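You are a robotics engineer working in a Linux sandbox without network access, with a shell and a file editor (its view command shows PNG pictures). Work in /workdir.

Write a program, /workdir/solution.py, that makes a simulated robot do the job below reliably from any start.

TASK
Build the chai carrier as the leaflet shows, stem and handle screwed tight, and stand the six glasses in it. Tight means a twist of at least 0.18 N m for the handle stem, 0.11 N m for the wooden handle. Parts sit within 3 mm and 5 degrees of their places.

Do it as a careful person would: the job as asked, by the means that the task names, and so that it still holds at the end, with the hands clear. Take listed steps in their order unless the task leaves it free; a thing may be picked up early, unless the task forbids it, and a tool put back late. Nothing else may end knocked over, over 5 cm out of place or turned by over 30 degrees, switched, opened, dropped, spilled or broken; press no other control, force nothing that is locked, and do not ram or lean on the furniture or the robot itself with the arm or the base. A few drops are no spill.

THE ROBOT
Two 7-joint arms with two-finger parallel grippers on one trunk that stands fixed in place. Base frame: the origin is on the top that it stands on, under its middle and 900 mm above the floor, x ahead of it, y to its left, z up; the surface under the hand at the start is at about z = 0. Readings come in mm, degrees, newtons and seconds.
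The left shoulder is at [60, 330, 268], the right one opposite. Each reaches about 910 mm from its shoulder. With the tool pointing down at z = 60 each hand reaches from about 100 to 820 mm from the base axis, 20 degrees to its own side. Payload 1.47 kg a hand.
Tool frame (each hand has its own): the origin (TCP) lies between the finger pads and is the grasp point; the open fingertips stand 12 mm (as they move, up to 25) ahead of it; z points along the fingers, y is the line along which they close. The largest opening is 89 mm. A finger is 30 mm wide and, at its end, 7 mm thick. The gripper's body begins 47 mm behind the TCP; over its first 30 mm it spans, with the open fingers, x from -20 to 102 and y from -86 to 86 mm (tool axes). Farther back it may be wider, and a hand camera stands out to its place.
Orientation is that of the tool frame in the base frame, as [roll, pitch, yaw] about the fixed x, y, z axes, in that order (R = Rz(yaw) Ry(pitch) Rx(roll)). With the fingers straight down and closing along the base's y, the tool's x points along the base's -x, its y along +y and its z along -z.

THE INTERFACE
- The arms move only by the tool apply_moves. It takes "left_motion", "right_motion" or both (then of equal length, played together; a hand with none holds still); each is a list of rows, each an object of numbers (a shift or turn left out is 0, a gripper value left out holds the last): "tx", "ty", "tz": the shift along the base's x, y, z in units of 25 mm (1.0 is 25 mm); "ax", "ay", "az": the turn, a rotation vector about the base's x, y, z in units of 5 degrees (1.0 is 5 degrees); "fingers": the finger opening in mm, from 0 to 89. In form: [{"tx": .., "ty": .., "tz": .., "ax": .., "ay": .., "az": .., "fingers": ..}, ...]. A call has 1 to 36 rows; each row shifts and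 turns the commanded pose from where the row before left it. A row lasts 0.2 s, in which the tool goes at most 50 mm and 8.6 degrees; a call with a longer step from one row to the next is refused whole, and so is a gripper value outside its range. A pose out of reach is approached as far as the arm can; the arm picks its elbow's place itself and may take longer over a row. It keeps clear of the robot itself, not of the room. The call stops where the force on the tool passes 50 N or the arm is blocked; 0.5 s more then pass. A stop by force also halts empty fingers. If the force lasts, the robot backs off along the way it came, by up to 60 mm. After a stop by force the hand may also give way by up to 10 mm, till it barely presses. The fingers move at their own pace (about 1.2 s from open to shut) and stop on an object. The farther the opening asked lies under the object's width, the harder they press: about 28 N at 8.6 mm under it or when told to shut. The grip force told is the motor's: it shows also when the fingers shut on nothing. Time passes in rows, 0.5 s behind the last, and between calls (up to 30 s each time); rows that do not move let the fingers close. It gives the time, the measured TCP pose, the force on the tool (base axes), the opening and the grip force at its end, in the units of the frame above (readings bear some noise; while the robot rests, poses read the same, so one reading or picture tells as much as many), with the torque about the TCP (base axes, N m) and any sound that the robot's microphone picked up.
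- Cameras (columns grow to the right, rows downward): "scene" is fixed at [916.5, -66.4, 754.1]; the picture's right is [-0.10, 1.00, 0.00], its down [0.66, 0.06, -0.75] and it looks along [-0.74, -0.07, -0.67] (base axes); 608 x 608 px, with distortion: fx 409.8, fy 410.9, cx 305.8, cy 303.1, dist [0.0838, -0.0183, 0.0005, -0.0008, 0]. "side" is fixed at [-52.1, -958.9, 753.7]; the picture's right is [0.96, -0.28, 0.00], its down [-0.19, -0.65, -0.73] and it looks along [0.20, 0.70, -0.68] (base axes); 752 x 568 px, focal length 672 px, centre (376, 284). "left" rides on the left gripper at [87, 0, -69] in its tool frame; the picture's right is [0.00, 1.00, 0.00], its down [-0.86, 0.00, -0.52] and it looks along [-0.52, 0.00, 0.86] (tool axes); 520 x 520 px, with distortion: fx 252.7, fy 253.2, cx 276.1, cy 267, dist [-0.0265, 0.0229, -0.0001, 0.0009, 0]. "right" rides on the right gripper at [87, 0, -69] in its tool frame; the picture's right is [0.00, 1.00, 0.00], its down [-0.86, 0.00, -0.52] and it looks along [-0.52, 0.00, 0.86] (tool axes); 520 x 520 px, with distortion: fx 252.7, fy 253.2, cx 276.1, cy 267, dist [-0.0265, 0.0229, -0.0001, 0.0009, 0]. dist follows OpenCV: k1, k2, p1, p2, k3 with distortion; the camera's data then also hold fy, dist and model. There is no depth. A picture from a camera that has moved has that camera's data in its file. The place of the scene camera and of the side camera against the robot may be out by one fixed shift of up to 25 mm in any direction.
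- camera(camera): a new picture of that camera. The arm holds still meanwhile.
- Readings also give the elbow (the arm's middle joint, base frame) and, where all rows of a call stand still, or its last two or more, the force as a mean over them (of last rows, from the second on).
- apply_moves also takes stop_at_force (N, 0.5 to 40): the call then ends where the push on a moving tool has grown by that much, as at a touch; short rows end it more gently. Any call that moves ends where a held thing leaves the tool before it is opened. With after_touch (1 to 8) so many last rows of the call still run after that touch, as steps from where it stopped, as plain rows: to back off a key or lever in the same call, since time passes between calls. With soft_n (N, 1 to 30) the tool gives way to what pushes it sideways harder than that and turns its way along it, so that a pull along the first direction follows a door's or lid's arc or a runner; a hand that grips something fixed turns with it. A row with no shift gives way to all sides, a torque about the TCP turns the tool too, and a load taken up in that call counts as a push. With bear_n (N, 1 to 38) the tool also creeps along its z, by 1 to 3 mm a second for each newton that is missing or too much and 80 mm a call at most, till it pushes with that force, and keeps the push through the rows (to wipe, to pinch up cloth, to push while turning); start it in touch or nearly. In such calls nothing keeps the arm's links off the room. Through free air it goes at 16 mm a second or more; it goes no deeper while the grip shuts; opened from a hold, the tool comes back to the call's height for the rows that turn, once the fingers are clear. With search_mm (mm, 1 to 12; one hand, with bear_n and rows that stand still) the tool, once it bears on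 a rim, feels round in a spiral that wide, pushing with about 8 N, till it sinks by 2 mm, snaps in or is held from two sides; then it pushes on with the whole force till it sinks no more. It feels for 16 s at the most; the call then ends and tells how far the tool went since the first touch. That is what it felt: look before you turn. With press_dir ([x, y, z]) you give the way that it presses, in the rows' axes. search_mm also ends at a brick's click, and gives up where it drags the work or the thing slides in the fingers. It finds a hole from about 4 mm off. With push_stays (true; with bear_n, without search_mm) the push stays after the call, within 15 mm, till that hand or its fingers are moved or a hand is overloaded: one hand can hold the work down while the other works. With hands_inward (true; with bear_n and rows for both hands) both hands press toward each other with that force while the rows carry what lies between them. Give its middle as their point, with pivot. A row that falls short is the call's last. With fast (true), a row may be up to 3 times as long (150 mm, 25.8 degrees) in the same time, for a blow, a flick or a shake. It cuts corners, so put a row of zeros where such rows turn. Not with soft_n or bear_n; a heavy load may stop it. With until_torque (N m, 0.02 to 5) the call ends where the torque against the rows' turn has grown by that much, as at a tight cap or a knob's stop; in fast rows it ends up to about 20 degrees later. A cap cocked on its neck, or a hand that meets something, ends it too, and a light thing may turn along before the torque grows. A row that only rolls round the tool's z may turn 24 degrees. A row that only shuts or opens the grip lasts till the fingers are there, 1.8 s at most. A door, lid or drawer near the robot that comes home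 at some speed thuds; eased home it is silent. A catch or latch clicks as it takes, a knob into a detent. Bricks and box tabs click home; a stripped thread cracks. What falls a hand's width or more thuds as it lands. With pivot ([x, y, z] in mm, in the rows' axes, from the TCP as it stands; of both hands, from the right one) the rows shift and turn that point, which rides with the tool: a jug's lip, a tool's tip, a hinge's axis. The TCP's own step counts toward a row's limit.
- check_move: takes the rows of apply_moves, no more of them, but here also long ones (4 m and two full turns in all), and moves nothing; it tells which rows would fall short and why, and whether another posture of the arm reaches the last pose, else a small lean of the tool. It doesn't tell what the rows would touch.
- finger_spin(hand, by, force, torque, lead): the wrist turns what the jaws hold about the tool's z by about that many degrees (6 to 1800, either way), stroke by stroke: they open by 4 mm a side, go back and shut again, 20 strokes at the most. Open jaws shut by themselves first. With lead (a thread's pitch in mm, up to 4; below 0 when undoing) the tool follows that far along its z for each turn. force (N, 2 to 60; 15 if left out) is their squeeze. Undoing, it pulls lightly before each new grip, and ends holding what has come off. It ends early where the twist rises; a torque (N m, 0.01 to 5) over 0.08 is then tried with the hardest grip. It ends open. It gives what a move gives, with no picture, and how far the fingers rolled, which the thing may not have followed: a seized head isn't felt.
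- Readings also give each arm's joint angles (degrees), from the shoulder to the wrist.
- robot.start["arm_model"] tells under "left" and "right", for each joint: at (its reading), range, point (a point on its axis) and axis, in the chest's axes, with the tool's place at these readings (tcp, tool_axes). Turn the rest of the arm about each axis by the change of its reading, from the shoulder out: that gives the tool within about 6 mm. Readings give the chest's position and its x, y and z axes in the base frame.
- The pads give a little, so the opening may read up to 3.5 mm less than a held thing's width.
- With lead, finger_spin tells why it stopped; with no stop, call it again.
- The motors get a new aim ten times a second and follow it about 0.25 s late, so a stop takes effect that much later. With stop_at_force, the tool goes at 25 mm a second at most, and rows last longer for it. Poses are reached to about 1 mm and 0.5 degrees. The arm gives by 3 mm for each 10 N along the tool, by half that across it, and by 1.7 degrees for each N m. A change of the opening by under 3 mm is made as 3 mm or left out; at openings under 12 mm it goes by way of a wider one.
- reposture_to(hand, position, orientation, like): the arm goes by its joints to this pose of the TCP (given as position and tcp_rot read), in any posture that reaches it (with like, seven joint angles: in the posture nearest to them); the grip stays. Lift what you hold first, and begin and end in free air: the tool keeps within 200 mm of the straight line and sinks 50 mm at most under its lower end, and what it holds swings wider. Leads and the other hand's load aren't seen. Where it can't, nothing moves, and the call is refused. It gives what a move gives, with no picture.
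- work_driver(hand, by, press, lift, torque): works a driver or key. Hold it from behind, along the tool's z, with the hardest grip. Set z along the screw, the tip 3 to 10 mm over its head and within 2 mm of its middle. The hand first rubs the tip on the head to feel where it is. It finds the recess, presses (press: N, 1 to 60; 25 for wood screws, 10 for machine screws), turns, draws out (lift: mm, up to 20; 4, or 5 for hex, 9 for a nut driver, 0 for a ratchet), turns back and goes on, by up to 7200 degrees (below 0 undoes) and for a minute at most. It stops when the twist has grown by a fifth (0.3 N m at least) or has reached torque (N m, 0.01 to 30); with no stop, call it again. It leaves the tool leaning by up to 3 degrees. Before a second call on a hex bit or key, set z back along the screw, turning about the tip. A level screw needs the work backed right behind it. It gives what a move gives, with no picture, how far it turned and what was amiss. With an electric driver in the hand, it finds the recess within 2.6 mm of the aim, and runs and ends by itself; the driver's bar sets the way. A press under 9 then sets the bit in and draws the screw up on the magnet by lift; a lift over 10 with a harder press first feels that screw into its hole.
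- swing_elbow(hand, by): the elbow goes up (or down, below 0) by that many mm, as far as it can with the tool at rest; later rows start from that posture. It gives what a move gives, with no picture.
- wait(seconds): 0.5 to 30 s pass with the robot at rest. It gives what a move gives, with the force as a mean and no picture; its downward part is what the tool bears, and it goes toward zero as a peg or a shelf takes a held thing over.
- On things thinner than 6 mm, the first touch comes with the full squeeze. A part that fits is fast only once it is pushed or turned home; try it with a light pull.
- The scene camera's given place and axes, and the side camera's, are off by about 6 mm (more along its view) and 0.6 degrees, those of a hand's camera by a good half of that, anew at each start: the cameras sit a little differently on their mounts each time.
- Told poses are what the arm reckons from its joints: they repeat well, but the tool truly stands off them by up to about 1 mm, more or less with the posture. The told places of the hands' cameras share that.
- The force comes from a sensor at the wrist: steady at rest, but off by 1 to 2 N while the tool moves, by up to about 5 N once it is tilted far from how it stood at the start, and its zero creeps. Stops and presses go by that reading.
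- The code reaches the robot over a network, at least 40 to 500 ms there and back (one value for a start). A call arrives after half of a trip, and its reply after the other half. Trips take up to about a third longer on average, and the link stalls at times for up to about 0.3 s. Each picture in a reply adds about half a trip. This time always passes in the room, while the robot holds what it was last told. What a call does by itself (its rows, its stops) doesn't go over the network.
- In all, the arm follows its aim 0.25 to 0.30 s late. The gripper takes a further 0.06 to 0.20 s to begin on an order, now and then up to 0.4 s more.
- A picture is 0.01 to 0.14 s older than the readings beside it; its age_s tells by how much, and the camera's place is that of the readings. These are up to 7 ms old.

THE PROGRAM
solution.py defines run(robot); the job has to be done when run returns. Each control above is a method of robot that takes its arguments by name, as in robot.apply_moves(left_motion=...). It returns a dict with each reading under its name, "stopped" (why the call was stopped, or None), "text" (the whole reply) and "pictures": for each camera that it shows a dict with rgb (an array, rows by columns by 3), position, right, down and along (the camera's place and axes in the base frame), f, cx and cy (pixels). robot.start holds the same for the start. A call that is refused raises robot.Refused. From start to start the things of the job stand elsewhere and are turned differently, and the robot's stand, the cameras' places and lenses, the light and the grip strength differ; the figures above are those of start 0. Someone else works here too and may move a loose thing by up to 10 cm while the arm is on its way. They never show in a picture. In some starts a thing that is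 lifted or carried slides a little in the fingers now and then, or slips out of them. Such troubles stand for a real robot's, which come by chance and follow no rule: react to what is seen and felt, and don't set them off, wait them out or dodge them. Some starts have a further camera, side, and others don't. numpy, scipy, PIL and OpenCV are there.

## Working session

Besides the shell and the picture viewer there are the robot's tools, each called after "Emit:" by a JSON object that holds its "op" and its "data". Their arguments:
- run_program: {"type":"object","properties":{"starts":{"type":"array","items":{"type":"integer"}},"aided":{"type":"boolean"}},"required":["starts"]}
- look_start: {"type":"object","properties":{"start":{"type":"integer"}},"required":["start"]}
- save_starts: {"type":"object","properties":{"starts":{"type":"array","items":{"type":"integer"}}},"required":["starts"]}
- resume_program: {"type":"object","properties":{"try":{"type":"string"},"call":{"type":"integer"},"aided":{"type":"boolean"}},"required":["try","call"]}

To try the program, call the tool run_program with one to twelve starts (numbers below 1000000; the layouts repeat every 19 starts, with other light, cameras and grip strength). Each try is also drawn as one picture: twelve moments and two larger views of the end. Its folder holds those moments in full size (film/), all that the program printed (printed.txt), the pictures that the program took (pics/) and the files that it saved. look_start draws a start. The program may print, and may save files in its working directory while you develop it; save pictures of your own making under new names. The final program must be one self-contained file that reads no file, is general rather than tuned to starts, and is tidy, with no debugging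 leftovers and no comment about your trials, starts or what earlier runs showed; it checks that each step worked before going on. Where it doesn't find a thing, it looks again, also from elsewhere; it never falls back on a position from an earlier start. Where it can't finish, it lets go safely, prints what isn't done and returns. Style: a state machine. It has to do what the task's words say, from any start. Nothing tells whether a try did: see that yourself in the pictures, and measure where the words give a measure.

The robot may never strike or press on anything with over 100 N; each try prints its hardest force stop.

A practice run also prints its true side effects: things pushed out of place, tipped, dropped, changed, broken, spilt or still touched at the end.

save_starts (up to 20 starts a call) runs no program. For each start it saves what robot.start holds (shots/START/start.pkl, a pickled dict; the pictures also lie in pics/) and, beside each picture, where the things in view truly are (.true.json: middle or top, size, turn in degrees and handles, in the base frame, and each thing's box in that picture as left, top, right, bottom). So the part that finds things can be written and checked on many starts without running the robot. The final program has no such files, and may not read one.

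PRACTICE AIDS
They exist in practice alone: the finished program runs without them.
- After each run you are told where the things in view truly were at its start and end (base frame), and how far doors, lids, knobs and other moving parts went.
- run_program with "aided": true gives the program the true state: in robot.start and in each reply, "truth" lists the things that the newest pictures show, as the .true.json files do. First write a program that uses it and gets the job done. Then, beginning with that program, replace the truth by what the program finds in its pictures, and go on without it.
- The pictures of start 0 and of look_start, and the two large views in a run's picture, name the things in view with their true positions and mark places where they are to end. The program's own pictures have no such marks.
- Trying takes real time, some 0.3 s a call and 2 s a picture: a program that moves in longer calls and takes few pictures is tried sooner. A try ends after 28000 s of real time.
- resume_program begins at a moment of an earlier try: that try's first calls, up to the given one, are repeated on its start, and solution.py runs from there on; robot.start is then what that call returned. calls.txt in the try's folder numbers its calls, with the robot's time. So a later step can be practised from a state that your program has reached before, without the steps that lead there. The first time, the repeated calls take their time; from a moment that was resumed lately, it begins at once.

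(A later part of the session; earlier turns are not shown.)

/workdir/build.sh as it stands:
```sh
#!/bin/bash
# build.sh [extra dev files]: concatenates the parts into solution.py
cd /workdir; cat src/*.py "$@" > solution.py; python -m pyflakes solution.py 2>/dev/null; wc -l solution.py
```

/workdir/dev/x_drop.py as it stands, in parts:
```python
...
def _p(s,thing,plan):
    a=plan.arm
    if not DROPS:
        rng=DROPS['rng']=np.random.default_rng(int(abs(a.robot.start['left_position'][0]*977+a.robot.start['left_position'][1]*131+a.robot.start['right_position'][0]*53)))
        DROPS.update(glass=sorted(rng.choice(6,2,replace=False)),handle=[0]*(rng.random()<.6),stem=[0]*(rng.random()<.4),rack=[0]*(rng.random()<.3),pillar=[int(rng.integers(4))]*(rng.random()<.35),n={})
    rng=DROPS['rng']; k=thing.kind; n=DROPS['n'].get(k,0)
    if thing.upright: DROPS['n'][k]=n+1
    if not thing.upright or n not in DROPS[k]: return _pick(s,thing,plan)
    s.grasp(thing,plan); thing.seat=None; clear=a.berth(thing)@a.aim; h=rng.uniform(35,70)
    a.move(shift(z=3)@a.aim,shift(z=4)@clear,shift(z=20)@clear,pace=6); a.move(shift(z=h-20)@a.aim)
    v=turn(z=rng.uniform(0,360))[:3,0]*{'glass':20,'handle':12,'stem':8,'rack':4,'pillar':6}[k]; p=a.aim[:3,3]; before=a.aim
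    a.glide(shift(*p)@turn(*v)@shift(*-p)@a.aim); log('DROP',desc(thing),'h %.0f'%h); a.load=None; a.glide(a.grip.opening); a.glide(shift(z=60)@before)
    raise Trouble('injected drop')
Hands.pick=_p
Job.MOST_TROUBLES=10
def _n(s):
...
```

View /tmp/m.png

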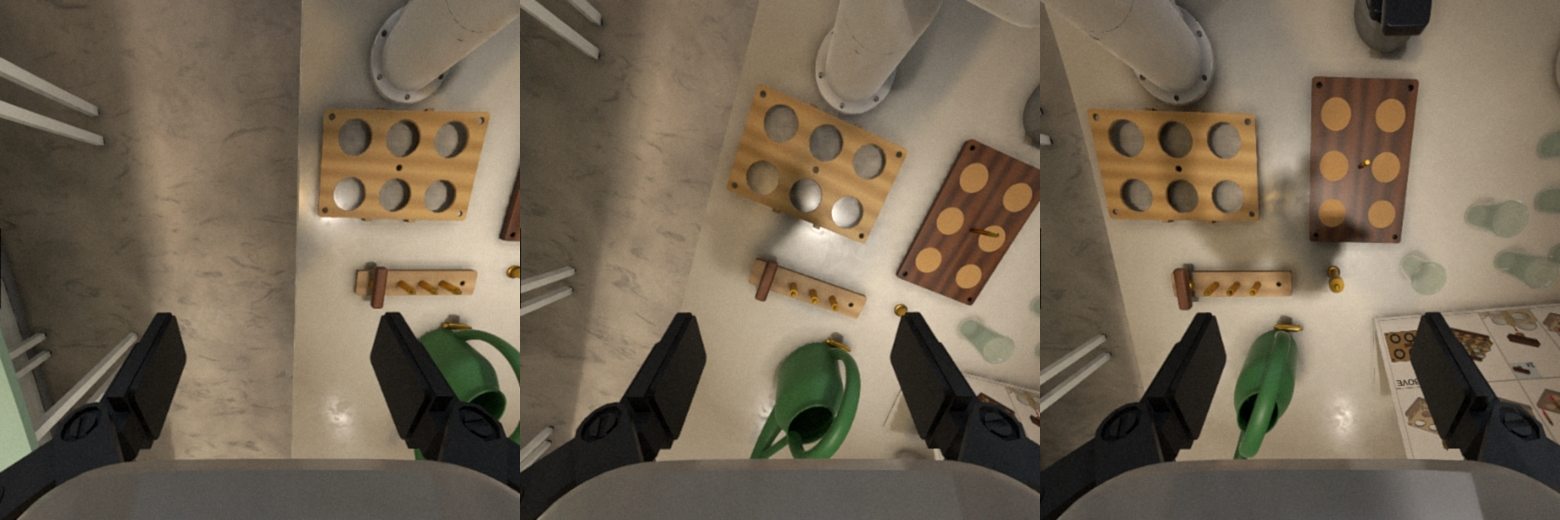

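```bash
cd /workdir; sed -i 's/pillar=\[int(rng.integers(4))\]\*(rng.random()<.35)/pillar=[]/; s/Job.MOST_TROUBLES=10/Job.MOST_TROUBLES=8/' dev/x_drop.py; ./build.sh dev/x_log.py dev/x_drop.py
```

```text
1735 solution.py
```

Emit:
{"op": "run_program", "data": {"starts": [108,109,110,111,112,113,134,117,122,123], "aided": true}}

```text
start 108: the program ran to its end; ended at 1087 s after 650 calls; force stops 0; side effects: none; picture: runs/031_start108/film.png
truly, at the start (base frame, mm): carrier base middle [198.0, -91.0, 39.0], turned -65.0 degrees; glass rack middle [263.0, -414.0, 23.0], turned -97.0 degrees; brass pillar middle [429.0, -280.0, 36.0], turned 90.0 degrees; brass pillar middle [429.0, -320.0, 36.0], turned 90.0 degrees; brass pillar middle [429.0, -360.0, 36.0], turned 90.0 degrees; brass pillar middle [429.0, -400.0, 36.0], turned 90.0 degrees; chai glass middle [389.0, -177.0, 43.0], turned 141.0 degrees; chai glass middle [314.0, 132.0, 43.0], turned -155.0 degrees; chai glass middle [411.0, 124.0, 43.0], turned -156.0 degrees; chai glass middle [341.0, 226.0, 43.0], turned -139.0 degrees; chai glass middle [96.0, 208.0, 43.0], turned 163.0 degrees; chai glass middle [195.0, 206.0, 43.0], turned 127.0 degrees; handle stem middle [394.0, -51.0, 13.0], turned 120.0 degrees; wooden handle middle [429.0, -452.0, 32.0], turned 0.0 degrees; leaflet middle [610.0, 55.0, 133.0], turned -91.0 degrees; watering can middle [650.0, -320.0, 105.0], turned 160.0 degrees
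truly, at the end (base frame, mm): 
truly, parts that move: spray bottle trigger turns from 0 (shut) to 20 (open) degrees: -0 at the start, -0 to -0 on the way, -0 at the end
solution.py:1177: UserWarning: Gimbal lock detected. Setting third angle to zero since it is not possible to uniquely determine all angles.
  arm.travel(station.posture, station.hover)
Not done: handle (1), tightening the handle
Last troubles: no grip moves the handle; no grip moves the handle; no grip moves the handle
troubles 9

start 109: the program ran to its end; ended at 1241 s after 623 calls; force stops 0; side effects: none; picture: runs/031_start109/film.png
truly, at the start (base frame, mm): carrier base middle [276.0, -99.0, 39.0], turned -92.0 degrees; glass rack middle [262.0, -394.0, 23.0], turned -98.0 degrees; brass pillar middle [429.0, -280.0, 36.0], turned 90.0 degrees; brass pillar middle [429.0, -320.0, 36.0], turned 90.0 degrees; brass pillar middle [429.0, -360.0, 36.0], turned 90.0 degrees; brass pillar middle [429.0, -400.0, 36.0], turned 90.0 degrees; chai glass middle [333.0, 246.0, 43.0], turned 14.0 degrees; chai glass middle [193.0, 105.0, 43.0], turned 94.0 degrees; chai glass middle [406.0, 115.0, 43.0], turned -90.0 degrees; chai glass middle [420.0, -127.0, 43.0], turned 14.0 degrees; chai glass middle [422.0, 255.0, 43.0], turned 99.0 degrees; chai glass middle [109.0, 84.0, 43.0], turned -90.0 degrees; handle stem middle [113.0, -85.0, 13.0], turned -94.0 degrees; wooden handle middle [429.0, -452.0, 32.0], turned 0.0 degrees; leaflet middle [593.0, 65.0, 133.0], turned -87.0 degrees; parts board middle [429.0, -370.0, 12.0], turned -90.0 degrees
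truly, at the end (base frame, mm): carrier base middle [275.0, -101.0, 39.0], turned -92.0 degrees; glass rack middle [275.0, -101.0, 59.0], turned 88.0 degrees; brass pillar middle [342.0, -222.0, 36.0], turned 62.0 degrees; brass pillar middle [351.0, 15.0, 36.0], turned 120.0 degrees; brass pillar middle [207.0, 19.0, 36.0], turned 116.0 degrees; brass pillar middle [199.0, -216.0, 36.0], turned -76.0 degrees; chai glass middle [317.0, -180.0, 59.0], turned -43.0 degrees; chai glass middle [231.0, -99.0, 59.0], turned 53.0 degrees; chai glass middle [321.0, -25.0, 59.0], turned -116.0 degrees; chai glass middle [319.0, -103.0, 59.0], turned 25.0 degrees; chai glass middle [233.0, -22.0, 59.0], turned 115.0 degrees; chai glass middle [228.0, -176.0, 59.0], turned -4.0 degrees; handle stem middle [275.0, -101.0, 107.0], turned -97.0 degrees; wooden handle middle [422.0, -416.0, 28.0], turned 2.0 degrees; leaflet middle [593.0, 65.0, 133.0], turned -87.0 degrees
Not done: handle (1), tightening the handle
Last troubles: no grip moves the handle; no grip moves the handle; no grip moves the handle
troubles 9

start 110: the program ran to its end; ended at 1334 s after 649 calls; force stops 0; side effects: none; picture: runs/031_start110/film.png
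truly, at the start (base frame, mm): carrier base middle [255.0, -114.0, 39.0], turned -83.0 degrees; glass rack middle [211.0, -417.0, 23.0], turned -94.0 degrees; brass pillar middle [429.0, -280.0, 36.0], turned 90.0 degrees; brass pillar middle [429.0, -320.0, 36.0], turned 90.0 degrees; brass pillar middle [429.0, -360.0, 36.0], turned 90.0 degrees; brass pillar middle [429.0, -400.0, 36.0], turned 90.0 degrees; chai glass middle [261.0, 97.0, 43.0], turned 105.0 degrees; chai glass middle [314.0, 233.0, 43.0], turned 57.0 degrees; chai glass middle [272.0, 357.0, 43.0], turned 153.0 degrees; chai glass middle [77.0, 141.0, 43.0], turned -77.0 degrees; chai glass middle [417.0, -53.0, 43.0], turned -53.0 degrees; chai glass middle [373.0, 82.0, 43.0], turned 102.0 degrees; handle stem middle [401.0, 313.0, 13.0], turned 80.0 degrees; wooden handle middle [429.0, -452.0, 32.0], turned 0.0 degrees; leaflet middle [604.0, 36.0, 133.0], turned -94.0 degrees; watering can middle [650.0, -320.0, 105.0], turned 160.0 degrees
truly, at the end (base frame, mm): carrier base middle [254.0, -114.0, 39.0], turned -83.0 degrees; glass rack middle [254.0, -113.0, 59.0], turned 97.0 degrees; brass pillar middle [339.0, -222.0, 36.0], turned 32.0 degrees; brass pillar middle [311.0, 12.0, 36.0], turned 160.0 degrees; brass pillar middle [168.0, -5.0, 36.0], turned -79.0 degrees; brass pillar middle [196.0, -239.0, 36.0], turned -108.0 degrees; chai glass middle [209.0, -119.0, 59.0], turned 151.0 degrees; chai glass middle [307.0, -185.0, 59.0], turned 53.0 degrees; chai glass middle [202.0, -41.0, 59.0], turned 56.0 degrees; chai glass middle [220.0, -195.0, 59.0], turned 46.0 degrees; chai glass middle [299.0, -108.0, 59.0], turned -36.0 degrees; chai glass middle [289.0, -32.0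, 59.0], turned -12.0 degrees; handle stem middle [254.0, -114.0, 107.0], turned 173.0 degrees; wooden handle middle [431.0, -561.0, 12.0], turned 7.0 degrees; parts board middle [429.0, -369.0, 12.0], turned -90.0 degrees; watering can middle [650.0, -320.0, 105.0], turned 160.0 degrees
truly, parts that move: spray bottle trigger turns from 0 (shut) to 20 (open) degrees: -0 at the start, -0 to -0 on the way, -0 at the end
Not done: handle (1), tightening the handle
Last troubles: the glass is not where it was; injected drop; stopped in row 8 (right hand): the force on the tool changed by as much as was asked; the commanded pose now lies on the row's line, as far along as the tool got
troubles 9

start 111: the program ran to its end; ended at 984 s after 582 calls; force stops 0; side effects: none; picture: runs/031_start111/film.png
truly, at the start (base frame, mm): carrier base middle [274.0, -100.0, 39.0], turned -90.0 degrees; glass rack middle [245.0, -421.0, 23.0], turned -80.0 degrees; brass pillar middle [429.0, -280.0, 36.0], turned 90.0 degrees; brass pillar middle [429.0, -320.0, 36.0], turned 90.0 degrees; brass pillar middle [429.0, -360.0, 36.0], turned 90.0 degrees; brass pillar middle [429.0, -400.0, 36.0], turned 90.0 degrees; chai glass middle [207.0, 93.0, 43.0], turned -107.0 degrees; chai glass middle [98.0, -146.0, 43.0], turned 59.0 degrees; chai glass middle [421.0, -86.0, 43.0], turned 4.0 degrees; chai glass middle [371.0, 301.0, 43.0], turned -25.0 degrees; chai glass middle [358.0, 111.0, 43.0], turned 93.0 degrees; chai glass middle [122.0, 210.0, 43.0], turned -116.0 degrees; handle stem middle [293.0, 173.0, 13.0], turned -98.0 degrees; wooden handle middle [429.0, -452.0, 32.0], turned 0.0 degrees; leaflet middle [590.0, 34.0, 133.0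], turned -83.0 degrees; watering can middle [650.0, -320.0, 105.0], turned 160.0 degrees
truly, at the end (base frame, mm): carrier base middle [271.0, -100.0, 39.0], turned -91.0 degrees; glass rack middle [270.0, -100.0, 59.0], turned 89.0 degrees; brass pillar middle [341.0, -218.0, 36.0], turned 101.0 degrees; brass pillar middle [344.0, 17.0, 36.0], turned 99.0 degrees; brass pillar middle [200.0, 19.0, 36.0], turned 70.0 degrees; brass pillar middle [197.0, -217.0, 36.0], turned -129.0 degrees; chai glass middle [226.0, -98.0, 59.0], turned 150.0 degrees; chai glass middle [313.0, -99.0, 59.0], turned 18.0 degrees; chai glass middle [225.0, -177.0, 59.0], turned 59.0 degrees; chai glass middle [314.0, -180.0, 59.0], turned -104.0 degrees; chai glass middle [316.0, -22.0, 59.0], turned 94.0 degrees; chai glass middle [228.0, -21.0, 59.0], turned -9.0 degrees; handle stem middle [271.0, -100.0, 107.0], turned -6.0 degrees; wooden handle middle [271.0, -100.0, 156.0], turned 88.0 degrees; plate rest middle [244.0, -421.0, 10.0], turned -80.0 degrees
truly, parts that move: spray bottle trigger turns from 0 (shut) to 20 (open) degrees: -0 at the start, -0 to -0 on the way, -0 at the end
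The chai carrier is built and the six glasses stand in it.
troubles 3

start 112: the program ran to its end; ended at 173 s after 102 calls; force stops 0; side effects: none; picture: runs/031_start112/film.png
truly, at the start (base frame, mm): carrier base middle [254.0, -256.0, 39.0], turned -88.0 degrees; glass rack middle [145.0, -587.0, 23.0], turned -60.0 degrees; brass pillar middle [377.0, -436.0, 36.0], turned 89.0 degrees; brass pillar middle [377.0, -476.0, 36.0], turned 89.0 degrees; brass pillar middle [377.0, -516.0, 36.0], turned 89.0 degrees; brass pillar middle [376.0, -556.0, 36.0], turned 89.0 degrees; chai glass middle [92.0, -198.0, 43.0], turned -150.0 degrees; chai glass middle [258.0, -64.0, 43.0], turned 12.0 degrees; chai glass middle [273.0, 43.0, 43.0], turned 103.0 degrees; chai glass middle [354.0, -52.0, 43.0], turned 140.0 degrees; chai glass middle [338.0, 133.0, 43.0], turned 34.0 degrees; chai glass middle [133.0, 27.0, 43.0], turned 140.0 degrees; handle stem middle [125.0, -84.0, 13.0], turned 52.0 degrees; wooden handle middle [376.0, -608.0, 32.0], turned -1.0 degrees; leaflet middle [529.0, -69.0, 133.0], turned -90.0 degrees; spray bottle trigger middle [718.0, -144.0, 225.0], turned to -0.0 degrees (shut 0.0, open 20.0)
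truly, at the end (base frame, mm): carrier base middle [254.0, -256.0, 39.0], turned -88.0 degrees; glass rack middle [145.0, -587.0, 23.0], turned -60.0 degrees; brass pillar middle [377.0, -436.0, 36.0], turned 89.0 degrees; brass pillar middle [377.0, -476.0, 36.0], turned 89.0 degrees; brass pillar middle [377.0, -516.0, 36.0], turned 89.0 degrees; brass pillar middle [376.0, -556.0, 36.0], turned 89.0 degrees; chai glass middle [92.0, -198.0, 43.0], turned -150.0 degrees; chai glass middle [258.0, -64.0, 43.0], turned 12.0 degrees; chai glass middle [273.0, 43.0, 43.0], turned 103.0 degrees; chai glass middle [354.0, -52.0, 43.0], turned 140.0 degrees; chai glass middle [338.0, 133.0, 43.0], turned 34.0 degrees; chai glass middle [133.0, 27.0, 43.0], turned 140.0 degrees; handle stem middle [125.0, -84.0, 13.0], turned 52.0 degrees; wooden handle middle [376.0, -608.0, 32.0], turned -1.0 degrees; plate rest middle [145.0, -587.0, 10.0], turned -60.0 degrees; leaflet middle [529.0, -69.0, 133.0], turned -90.0 degrees
truly, parts that move: spray bottle trigger turns from 0 (shut) to 20 (open) degrees: -0 at the start, -0 to -0 on the way, -0 at the end
Not done: pillar (4), rack (1), stem (1), glass (6), handle (1), tightening the stem, tightening the handle
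Last troubles: the left hand cannot get there; the left hand cannot get there; the left hand cannot get there
troubles 9

start 113: the program ran to its end; ended at 1237 s after 688 calls; force stops 0; side effects: none; picture: runs/031_start113/film.png
truly, at the start (base frame, mm): carrier base middle [255.0, -117.0, 39.0], turned 169.0 degrees; glass rack middle [255.0, -385.0, 23.0], turned -77.0 degrees; brass pillar middle [429.0, -280.0, 36.0], turned 90.0 degrees; brass pillar middle [429.0, -320.0, 36.0], turned 90.0 degrees; brass pillar middle [429.0, -360.0, 36.0], turned 90.0 degrees; brass pillar middle [429.0, -400.0, 36.0], turned 90.0 degrees; chai glass middle [236.0, 109.0, 43.0], turned -179.0 degrees; chai glass middle [116.0, 50.0, 43.0], turned 38.0 degrees; chai glass middle [366.0, 122.0, 43.0], turned 179.0 degrees; chai glass middle [122.0, 215.0, 43.0], turned 45.0 degrees; chai glass middle [247.0, 285.0, 43.0], turned 82.0 degrees; chai glass middle [370.0, 221.0, 43.0], turned 111.0 degrees; handle stem middle [262.0, 189.0, 13.0], turned 146.0 degrees; wooden handle middle [429.0, -452.0, 32.0], turned 0.0 degrees; watering can middle [650.0, -320.0, 105.0], turned 160.0 degrees; parts board middle [429.0, -370.0, 12.0], turned -90.0 degrees
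truly, at the end (base frame, mm): carrier base middle [255.0, -118.0, 39.0], turned 169.0 degrees; glass rack middle [255.0, -118.0, 59.0], turned -11.0 degrees; brass pillar middle [357.0, -211.0, 36.0], turned 91.0 degrees; brass pillar middle [385.0, -71.0, 36.0], turned 114.0 degrees; brass pillar middle [153.0, -25.0, 36.0], turned 95.0 degrees; brass pillar middle [126.0, -166.0, 36.0], turned -121.0 degrees; chai glass middle [187.0, -59.0, 59.0], turned 120.0 degrees; chai glass middle [264.0, -74.0, 59.0], turned 50.0 degrees; chai glass middle [170.0, -145.0, 59.0], turned 158.0 degrees; chai glass middle [340.0, -91.0, 59.0], turned 67.0 degrees; chai glass middle [324.0, -178.0, 59.0], turned -110.0 degrees; chai glass middle [249.0, -161.0, 59.0], turned 63.0 degrees; handle stem middle [255.0, -118.0, 107.0], turned -40.0 degrees; wooden handle middle [255.0, -118.0, 156.0], turned 171.0 degrees
truly, parts that move: spray bottle trigger turns from 0 (shut) to 20 (open) degrees: -0 at the start, -0 to -0 on the way, -0 at the end
The chai carrier is built and the six glasses stand in it.
troubles 3

start 134: the program ran to its end; ended at 1137 s after 690 calls; force stops 0; side effects: none; picture: runs/031_start134/film.png
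truly, at the start (base frame, mm): carrier base middle [206.0, -33.0, 39.0], turned -173.0 degrees; glass rack middle [222.0, -336.0, 23.0], turned -91.0 degrees; brass pillar middle [429.0, -180.0, 36.0], turned 90.0 degrees; brass pillar middle [429.0, -220.0, 36.0], turned 90.0 degrees; brass pillar middle [429.0, -260.0, 36.0], turned 90.0 degrees; brass pillar middle [429.0, -300.0, 36.0], turned 90.0 degrees; chai glass middle [396.0, 75.0, 43.0], turned 90.0 degrees; chai glass middle [301.0, 186.0, 43.0], turned -166.0 degrees; chai glass middle [186.0, 291.0, 43.0], turned 4.0 degrees; chai glass middle [387.0, 257.0, 43.0], turned 81.0 degrees; chai glass middle [375.0, 359.0, 43.0], turned 23.0 degrees; chai glass middle [275.0, 308.0, 43.0], turned 96.0 degrees; handle stem middle [110.0, 147.0, 13.0], turned 11.0 degrees; wooden handle middle [429.0, -352.0, 32.0], turned 0.0 degrees; leaflet middle [586.0, 226.0, 133.0], turned -85.0 degrees; spray bottle trigger middle [767.0, 106.0, 225.0], turned to -0.0 degrees (shut 0.0, open 20.0)
truly, at the end (base frame, mm): carrier base middle [218.0, -34.0, 39.0], turned 179.0 degrees; glass rack middle [218.0, -33.0, 59.0], turned 179.0 degrees; brass pillar middle [335.0, -108.0, 36.0], turned 93.0 degrees; brass pillar middle [338.0, 36.0, 36.0], turned 81.0 degrees; brass pillar middle [101.0, 41.0, 36.0], turned 9.0 degrees; brass pillar middle [98.0, -103.0, 36.0], turned -53.0 degrees; chai glass middle [219.0, 12.0, 59.0], turned 100.0 degrees; chai glass middle [140.0, -77.0, 59.0], turned -85.0 degrees; chai glass middle [218.0, -78.0, 59.0], turned -17.0 degrees; chai glass middle [297.0, 9.0, 59.0], turned 114.0 degrees; chai glass middle [142.0, 11.0, 59.0], turned -20.0 degrees; chai glass middle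 [296.0, -81.0, 59.0], turned 69.0 degrees; handle stem middle [218.0, -34.0, 107.0], turned -112.0 degrees; wooden handle middle [414.0, -439.0, 12.0], turned 6.0 degrees; parts board middle [429.0, -267.0, 12.0], turned -90.0 degrees; plate rest middle [222.0, -334.0, 10.0], turned -91.0 degrees
truly, parts that move: spray bottle trigger turns from 0 (shut) to 20 (open) degrees: -0 at the start, -0 to -0 on the way, -0 at the end
Not done: handle (1), tightening the handle
Last troubles: stopped in row 8 (right hand): the force on the tool changed by as much as was asked; the commanded pose now lies on the row's line, as far along as the tool got; stopped in row 8 (right hand): the force on the tool changed by as much as was asked; the commanded pose now lies on the row's line, as far along as the tool got; stopped in row 8 (right hand): the force on the tool changed by as much as was asked; the commanded pose now lies on the row's line, as far along as the tool got
troubles 9

start 117: the program ran to its end; ended at 1236 s after 675 calls; force stops 0; side effects: none; picture: runs/031_start117/film.png
truly, at the start (base frame, mm): carrier base middle [274.0, 0.0, 39.0], turned -90.0 degrees; glass rack middle [257.0, -343.0, 23.0], turned -103.0 degrees; brass pillar middle [429.0, -180.0, 36.0], turned 90.0 degrees; brass pillar middle [429.0, -220.0, 36.0], turned 90.0 degrees; brass pillar middle [429.0, -260.0, 36.0], turned 90.0 degrees; brass pillar middle [429.0, -300.0, 36.0], turned 90.0 degrees; chai glass middle [109.0, 136.0, 43.0], turned 46.0 degrees; chai glass middle [359.0, 395.0, 43.0], turned 49.0 degrees; chai glass middle [93.0, 28.0, 43.0], turned 76.0 degrees; chai glass middle [375.0, 275.0, 43.0], turned 59.0 degrees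; chai glass middle [413.0, 126.0, 43.0], turned -18.0 degrees; chai glass middle [231.0, 224.0, 43.0], turned 129.0 degrees; handle stem middle [115.0, -67.0, 13.0], turned -134.0 degrees; wooden handle middle [429.0, -352.0, 32.0], turned 0.0 degrees; leaflet middle [596.0, 152.0, 133.0], turned -85.0 degrees; parts board middle [429.0, -270.0, 12.0], turned -90.0 degrees
truly, at the end (base frame, mm): carrier base middle [274.0, -2.0, 39.0], turned -90.0 degrees; glass rack middle [274.0, -2.0, 59.0], turned -90.0 degrees; brass pillar middle [346.0, -119.0, 36.0], turned 88.0 degrees; brass pillar middle [202.0, -119.0, 36.0], turned 137.0 degrees; brass pillar middle [202.0, 116.0, 36.0], turned 165.0 degrees; brass pillar middle [346.0, 116.0, 36.0], turned 131.0 degrees; chai glass middle [318.0, -80.0, 59.0], turned 63.0 degrees; chai glass middle [229.0, 77.0, 59.0], turned -10.0 degrees; chai glass middle [232.0, -2.0, 59.0], turned 51.0 degrees; chai glass middle [318.0, 77.0, 59.0], turned 47.0 degrees; chai glass middle [317.0, -2.0, 59.0], turned -37.0 degrees; chai glass middle [230.0, -82.0, 59.0], turned 9.0 degrees; handle stem middle [274.0, -2.0, 107.0], turned -122.0 degrees; wooden handle middle [274.0, -2.0, 156.0], turned -88.0 degrees
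truly, parts that move: spray bottle trigger turns from 0 (shut) to 20 (open) degrees: -0 at the start, -0 to -0 on the way, -0 at the end
The chai carrier is built and the six glasses stand in it.
troubles 4

start 122: the program ran to its end; ended at 2139 s after 1226 calls; force stops 0; side effects: none; picture: runs/031_start122/film.png
truly, at the start (base frame, mm): carrier base middle [262.0, -197.0, 39.0], turned -91.0 degrees; glass rack middle [225.0, -536.0, 23.0], turned -110.0 degrees; brass pillar middle [429.0, -380.0, 36.0], turned 90.0 degrees; brass pillar middle [429.0, -420.0, 36.0], turned 90.0 degrees; brass pillar middle [429.0, -460.0, 36.0], turned 90.0 degrees; brass pillar middle [429.0, -500.0, 36.0], turned 90.0 degrees; chai glass middle [175.0, 13.0, 43.0], turned -138.0 degrees; chai glass middle [304.0, 78.0, 43.0], turned -4.0 degrees; chai glass middle [422.0, -223.0, 43.0], turned -162.0 degrees; chai glass middle [349.0, -11.0, 43.0], turned 175.0 degrees; chai glass middle [414.0, 116.0, 43.0], turned 106.0 degrees; chai glass middle [366.0, 257.0, 43.0], turned 54.0 degrees; handle stem middle [206.0, 193.0, 13.0], turned -179.0 degrees; wooden handle middle [429.0, -552.0, 32.0], turned 0.0 degrees; leaflet middle [594.0, -58.0, 133.0], turned -92.0 degrees; plate rest middle [225.0, -536.0, 10.0], turned -110.0 degrees
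truly, at the end (base frame, mm): carrier base middle [275.0, -184.0, 39.0], turned -91.0 degrees; glass rack middle [275.0, -184.0, 59.0], turned 89.0 degrees; brass pillar middle [345.0, -303.0, 36.0], turned -149.0 degrees; brass pillar middle [348.0, -67.0, 36.0], turned 123.0 degrees; brass pillar middle [204.0, -65.0, 36.0], turned -174.0 degrees; brass pillar middle [201.0, -301.0, 36.0], turned -128.0 degrees; chai glass middle [231.0, -105.0, 59.0], turned 33.0 degrees; chai glass middle [320.0, -106.0, 59.0], turned -7.0 degrees; chai glass middle [318.0, -184.0, 59.0], turned -141.0 degrees; chai glass middle [232.0, -183.0, 59.0], turned -81.0 degrees; chai glass middle [230.0, -263.0, 59.0], turned -61.0 degrees; chai glass middle [318.0, -261.0, 59.0], turned -5.0 degrees; handle stem middle [275.0, -184.0, 107.0], turned -27.0 degrees; wooden handle middle [250.0, -218.0, 106.0], turned -94.0 degrees; leaflet middle [594.0, -58.0, 133.0], turned -92.0 degrees; parts board middle [428.0, -470.0, 12.0], turned -89.0 degrees
Not done: tightening the handle
Last troubles: the handle does not go in; the handle does not go in; the fingers have lost the handle
troubles 9

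start 123: the program ran to its end; ended at 1075 s after 651 calls; force stops 0; side effects: none; picture: runs/031_start123/film.png
truly, at the start (base frame, mm): carrier base middle [258.0, -252.0, 39.0], turned 179.0 degrees; glass rack middle [221.0, -543.0, 23.0], turned -100.0 degrees; brass pillar middle [429.0, -380.0, 36.0], turned 90.0 degrees; brass pillar middle [429.0, -420.0, 36.0], turned 90.0 degrees; brass pillar middle [429.0, -460.0, 36.0], turned 90.0 degrees; brass pillar middle [429.0, -500.0, 36.0], turned 90.0 degrees; chai glass middle [132.0, 160.0, 43.0], turned 144.0 degrees; chai glass middle [306.0, -88.0, 43.0], turned -178.0 degrees; chai glass middle [389.0, 22.0, 43.0], turned 69.0 degrees; chai glass middle [254.0, 70.0, 43.0], turned 167.0 degrees; chai glass middle [406.0, 233.0, 43.0], turned 172.0 degrees; chai glass middle [108.0, -1.0, 43.0], turned 133.0 degrees; handle stem middle [213.0, -114.0, 13.0], turned -14.0 degrees; wooden handle middle [429.0, -552.0, 32.0], turned 0.0 degrees; leaflet middle [578.0, -67.0, 133.0], turned -94.0 degrees; parts board middle [429.0, -470.0, 12.0], turned -90.0 degrees
truly, at the end (base frame, mm): carrier base middle [290.0, -252.0, 39.0], turned -161.0 degrees; glass rack middle [290.0, -252.0, 59.0], turned 19.0 degrees; brass pillar middle [425.0, -281.0, 36.0], turned 93.0 degrees; brass pillar middle [377.0, -145.0, 36.0], turned 140.0 degrees; brass pillar middle [202.0, -359.0, 36.0], turned -171.0 degrees; brass pillar middle [155.0, -223.0, 36.0], turned -116.0 degrees; chai glass middle [351.0, -185.0, 59.0], turned -162.0 degrees; chai glass middle [231.0, -319.0, 59.0], turned -137.0 degrees; chai glass middle [277.0, -210.0, 59.0], turned 57.0 degrees;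 chai glass middle [378.0, -268.0, 59.0], turned 113.0 degrees; chai glass middle [503.0, 289.0, 25.0], turned -90.0 degrees; chai glass middle [304.0, -293.0, 59.0], turned 94.0 degrees; handle stem middle [290.0, -252.0, 107.0], turned -95.0 degrees; wooden handle middle [429.0, -552.0, 32.0], turned 0.0 degrees; leaflet middle [578.0, -68.0, 133.0], turned -94.0 degrees
truly, parts that move: spray bottle trigger turns from 0 (shut) to 20 (open) degrees: -0 at the start, -0 to -0 on the way, -0 at the end
solution.py:1177: UserWarning: Gimbal lock detected. Setting third angle to zero since it is not possible to uniquely determine all angles.
  arm.travel(station.posture, station.hover)
Not done: glass (1), handle (1), tightening the handle
Last troubles: no finger reaches the glass; no finger reaches the glass; no finger reaches the glass
troubles 9
```

```bash
cd /workdir; for d in runs/031_*; do echo "== $(basename $d)"; grep "TROUBLE\|NEWCOMER\|EVENT\|MISSED\|roll_out\|DROP\|ODD\|put_back\|parts False" $d/log.txt | grep -v "injected" | cut -c1-105 | awk '!s[substr($0,8,34)]++'; done
```

```text
== 031_start108
 473.6 DROP glass[315. 130.  42.] h 58
 592.0 DROP glass[ 96. 206.  42.] h 62
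 835.5 DROP handle[ 429. -451.   32.] h 51
 878.2 TROUBLE in set_aside : no grip moves the handle
== 031_start109
 534.2 DROP glass[193. 105.  42.] h 49
 654.8 DROP glass[110.  86.  42.] h 48
 942.7 DROP handle[ 429. -452.   32.] h 36
 993.1   ODD handle [422.0, -416.0, 28.0] yaw 2.0 tilt 93 miss 13 pic 76
 993.1 TROUBLE in set_aside : no grip moves the handle
== 031_start110
 601.2 DROP glass[ 77. 140.  42.] h 41
 686.6 DROP glass[ 89. 156.  42.] h 70
 732.8   ODD glass [33.0, 201.0, 25.0] yaw 40.0 tilt 85 miss 27 pic 54
 785.2 TROUBLE in grasp : the glass is not where it was
1257.9 DROP handle[ 428. -450.   32.] h 62
1307.7   ODD handle [431.0, -564.0, 12.0] yaw 7.0 tilt 93 miss 14 pic 109
1328.3 TROUBLE in grasp : stopped in row 8 (right hand): the force on the tool changed by as much as was 
== 031_start111
  88.0   EVENT apply_moves stopped in row 6 (right hand): the held thing left the tool; the commanded pos
  88.0 TROUBLE in set_aside : stopped in row 6 (right hand): the held thing left the tool; the commanded 
 462.8 DROP glass[421. -86.  42.] h 62
 551.0 DROP glass[206.  93.  42.] h 45
 712.6 roll_out glass[397. -11.  24.]
 718.7   picture 68 roll_out
== 031_start112
  22.0 TROUBLE in survey : the left hand cannot get there
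== 031_start113
 188.8 DROP glass[237. 109.  43.] h 67
 464.8 DROP rack[ 254. -384.   23.] h 50
 701.5 DROP glass[367. 104.  42.] h 66
== 031_start117
 338.7 DROP rack[ 257. -344.   23.] h 40
 663.5 DROP glass[232. 225.  42.] h 54
 756.6 DROP glass[358. 395.  42.] h 36
 919.9   EVENT apply_moves stopped in row 4 (left hand): the held thing left the tool; the commanded pose
 919.9 TROUBLE in set_aside : stopped in row 4 (left hand): the held thing left the tool; the commanded p
== 031_start122
 314.4   EVENT apply_moves stopped in row 4 (right hand): the held thing left the tool; the commanded pos
 314.4 TROUBLE in fit_part : stopped in row 4 (right hand): the held thing left the tool; the commanded p
 630.6 DROP glass[176.  14.  42.] h 43
 721.5 DROP glass[415. 115.  42.] h 63
 808.5 roll_out glass[256. -13.  24.]
 815.6   picture 68 roll_out
 872.2 roll_out glass[461. 174.  24.]
 877.5   picture 71 roll_out
1034.8 TROUBLE in set_aside : stopped in row 5 (left hand): the held thing left the tool; the commanded p
1182.8 DROP handle[ 431. -553.   32.] h 68
1449.4 TROUBLE in insert : the handle does not go in
1449.4 put_back right
1789.2   ODD handle [428.0, -641.0, 16.0] yaw -3.0 tilt 180 miss 9 pic 115
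2136.3 TROUBLE in screw_tight : the fingers have lost the handle
== 031_start123
  59.2   ODD pillar [429.0, -380.0, 36.0] yaw 90.0 tilt 0 miss 40 pic 11
 115.2 TROUBLE in set_aside : the left hand cannot get there
 115.2 put_back left
 592.5 DROP glass[307. -88.  42.] h 35
 799.6 DROP glass[406. 233.  42.] h 39
 913.0 roll_out glass[505. 290.  24.]
 913.0 TROUBLE in roll_out : no finger reaches the glass
== 031_start134
 305.6 TROUBLE in fit_part : the right hand cannot get there
 305.6 put_back right
 537.7 DROP glass[302. 187.  42.] h 43
 609.3 DROP glass[188. 289.  43.] h 50
 850.0 DROP handle[ 429. -350.   32.] h 52
 892.8   ODD handle [413.0, -452.0, 12.0] yaw 8.0 tilt 93 miss 14 pic 81
 907.8 TROUBLE in grasp : stopped in row 8 (right hand): the force on the tool changed by as much as was 
 948.4   ODD handle [413.0, -450.0, 12.0] yaw 7.0 tilt 93 miss 14 pic 88
1004.4   ODD handle [413.0, -446.0, 12.0] yaw 7.0 tilt 93 miss 14 pic 95
1060.9   ODD handle [413.0, -442.0, 12.0] yaw 6.0 tilt 93 miss 13 pic 102
1116.8   ODD handle [413.0, -440.0, 12.0] yaw 6.0 tilt 93 miss 14 pic 109
```

```bash
cd /workdir; head -14 runs/031_start112/log.txt | cut -c1-250; tail -3 runs/031_start112/moves.txt | cut -c1-200; grep -c . runs/031_start112/calls.txt; sed -n 1,24p runs/031_start112/calls.txt | cut -c1-120; echo; awk '$1>100 && $1<116' runs/031_start123/log.txt | cut -c1-230 | head -12; echo; awk '$1>285 && $1<306' runs/031_start134/log.txt | cut -c1-230 | head
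```

```text
   0.0 survey
  22.0 TROUBLE in survey : the left hand cannot get there
  22.0 recover
  22.0 survey
  41.3   follow base[ 251. -259.   39.] moved [0.3 0.2] true-est [2.6 3.  0. ] yaw -88.0 est 91.6 tilt 0 score 0.71 seen 1.00
  41.3 TROUBLE in survey : the left hand cannot get there
  41.3 recover
  41.3 survey
  59.4   follow base[ 251. -259.   39.] moved [-0.  -0.1] true-est [2.6 3.  0. ] yaw -88.0 est 91.7 tilt 0 score 0.70 seen 1.00
  59.4 TROUBLE in survey : the left hand cannot get there
  59.4 recover
  59.4 survey
  78.2   follow base[ 251. -259.   39.] moved [-0.2  0.2] true-est [2.8 2.8 0. ] yaw -88.0 est 91.6 tilt 0 score 0.71 seen 1.00
  78.2 TROUBLE in survey : the left hand cannot get there
 170.6 reposture_to left 0 {} [329.8 -40.4 379.7] w 88.8 F [-0.4  0.  -0.3] T [0.0, -0.04, 0.02] q [  48.1    5.9   -0.4   84.2   11.1  100.2 -131.2]  
 171.9 apply_moves right 1 {} [  71.  -652.6  348.3] w 88.8 F [ 0.2 -0.5  0.1] T [0.06, 0.03, 0.01] q [-84.5 -30.   -2.7 125.   -1.2  85.1   1.1]  
 172.8 apply_moves left 1 {} [329.7 -40.3 380.2] w 88.8 F [-0.3  0.3 -0.2] T [-0.04, -0.04, 0.02] q [  48.1    5.7   -0.4   84.3   11.2  100.1 -131.2]  
102
1 3.6 s reposture_to
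2 7.3 s reposture_to
3 11.1 s reposture_to
4 11.3 s check_move
5 11.4 s camera
6 15.5 s reposture_to
7 19.4 s reposture_to
8 19.5 s check_move
9 19.6 s camera
10 22.0 s reposture_to
11 22.3 s check_move
12 22.4 s camera
13 27.4 s reposture_to
14 31.1 s reposture_to
15 31.2 s check_move
16 31.4 s camera
17 35.4 s reposture_to
18 39.3 s reposture_to
19 39.5 s check_move
20 39.6 s camera
21 41.3 s reposture_to
22 41.5 s check_move
23 41.6 s camera
24 45.5 s reposture_to

 103.9   grasped w 24.9 hold [-67.8   0.   14.4] F [ 0.3 -0.2  0.1] q [ 66.8  22.1   1.3 124.9   1.   33.5  53. ]
 110.4   REFUSED reposture_to was refused: it found no way there; nothing moved left [  3.7 -29.9   0.2 124.9   0.   85.   53.6] -> [ -58.    10.7   41.3  147.6   43.8  103.1 -158.2] other [-85.  -29.9  -2.2 124.9  -1.1  85.1   1.
 112.2   REFUSED reposture_to was refused: it found no way there; nothing moved left [  3.7 -29.9   0.2 124.9   0.   85.   53.6] -> [ -58.    10.7   41.3  147.6   43.8  103.1 -158.2] other [-85.  -29.9  -2.2 124.9  -1.1  85.1   1.
 113.2   REFUSED reposture_to was refused: it found no way there; nothing moved left [  3.7 -29.9   0.2 124.9   0.   85.   53.6] -> [ -58.    10.7   41.3  147.6   43.8  103.1 -158.2] other [-85.  -29.9  -2.2 124.9  -1.1  85.1   1.
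 114.2   REFUSED reposture_to was refused: it found no way there; nothing moved left [  3.7 -29.9   0.2 124.9   0.   85.   53.6] -> [ -58.    10.7   41.3  147.6   43.8  103.1 -158.2] other [-85.  -29.9  -2.2 124.9  -1.1  85.1   1.
 115.2   REFUSED reposture_to was refused: it found no way there; nothing moved left [  3.7 -29.9   0.2 124.9   0.   85.   53.6] -> [ -58.    10.7   41.3  147.6   43.8  103.1 -158.2] other [-85.  -29.9  -2.2 124.9  -1.1  85.1   1.
 115.2 TROUBLE in set_aside : the left hand cannot get there
 115.2 recover
 115.2 put_back left

 287.8   picture 27 fetch
 287.8   follow base[218. -33.  39.] moved [0.3 0.8] true-est [-0.4 -1.5 -0. ] yaw 179.0 est -1.3 tilt 0 score 0.67 seen 0.92
 287.8 grasp rack[ 222. -335.   23.] plan(102,right,g72)
 295.9   picture 28 grasp
 295.9   follow rack[ 222. -335.   23.] moved [-0.9  1.2] true-est [ 1.2 -2.2  0. ] yaw -91.0 est 88.6 tilt 0 score 0.68 seen 0.95
 302.0   grasped w 43.7 hold [72.6  0.  39.9] F [-0.4 -1.   0.2] q [ 33.4 -22.2   7.2 175.8 -18.7  41.2 146.6]
 305.6   REFUSED reposture_to was refused: it found no way there; nothing moved right [ 36.1 -45.5   4.3 163.3 -12.3  75.6 134.4] -> [  39.5  -30.     0.   125.     0.    85.  -142.9] other [-85.2 -30.2  -2.2 125.2  -1.   84.9   1
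 305.6   REFUSED reposture_to was refused: it found no way there; nothing moved right [ 36.1 -45.5   4.3 163.3 -12.3  75.6 134.4] -> [  39.5  -30.     0.   125.     0.    85.  -142.9] other [-85.2 -30.2  -2.2 125.2  -1.   84.9   1
 305.6   REFUSED reposture_to was refused: it found no way there; nothing moved right [ 36.1 -45.5   4.3 163.3 -12.3  75.6 134.4] -> [  39.5  -30.     0.   125.     0.    85.  -142.9] other [-85.2 -30.2  -2.2 125.2  -1.   84.9   1
 305.6   REFUSED reposture_to was refused: it found no way there; nothing moved right [ 36.1 -45.5   4.3 163.3 -12.3  75.6 134.4] -> [  39.5  -30.     0.   125.     0.    85.  -142.9] other [-85.2 -30.2  -2.2 125.2  -1.   84.9   1
```

```bash
cd /workdir && wc -l src/*.py && cat build.sh && ls runs | tail -5 && ls dev
```

```text
   66 src/a_head.py
  153 src/b_things.py
   98 src/c_body.py
  268 src/d_arm.py
  205 src/e_view.py
  180 src/f_plan.py
  185 src/g_eyes.py
  249 src/h_hands.py
  216 src/i_job.py
 1620 total
#!/bin/bash
# build.sh [extra dev files]: concatenates the parts into solution.py
cd /workdir; cat src/*.py "$@" > solution.py; python -m pyflakes solution.py 2>/dev/null; wc -l solution.py
031_start113
031_start117
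031_start122
031_start123
031_start134
base.py
body.py
cam.py
dry.py
e1.py
e10.py
e11.py
e12.py
e13.py
e14.py
e15.py
e2.py
e3.py
e4.py
e5.py
e6.py
e7.py
e8.py
e9.py
f2.py
f3.py
feas.py
fit0.py
g1.py
k1.py
k2.py
k3.py
k4.py
kin.py
layouts.py
log.sh
meas.py
meas2.py
off.py
old_job.py
ov.py
sheet.py
show.py
src_023
tip.py
tr.sh
v1.py
v10.py
v11.py
v12.py
v13.py
v14.py
v15.py
v2.py
v3.py
v4.py
v5.py
v6.py
v7.py
v8.py
v9.py
why.py
x_drop.py
x_fall.py
x_log.py
x_oracle.py
x_res.py
x_time.py
x_truth.py
```

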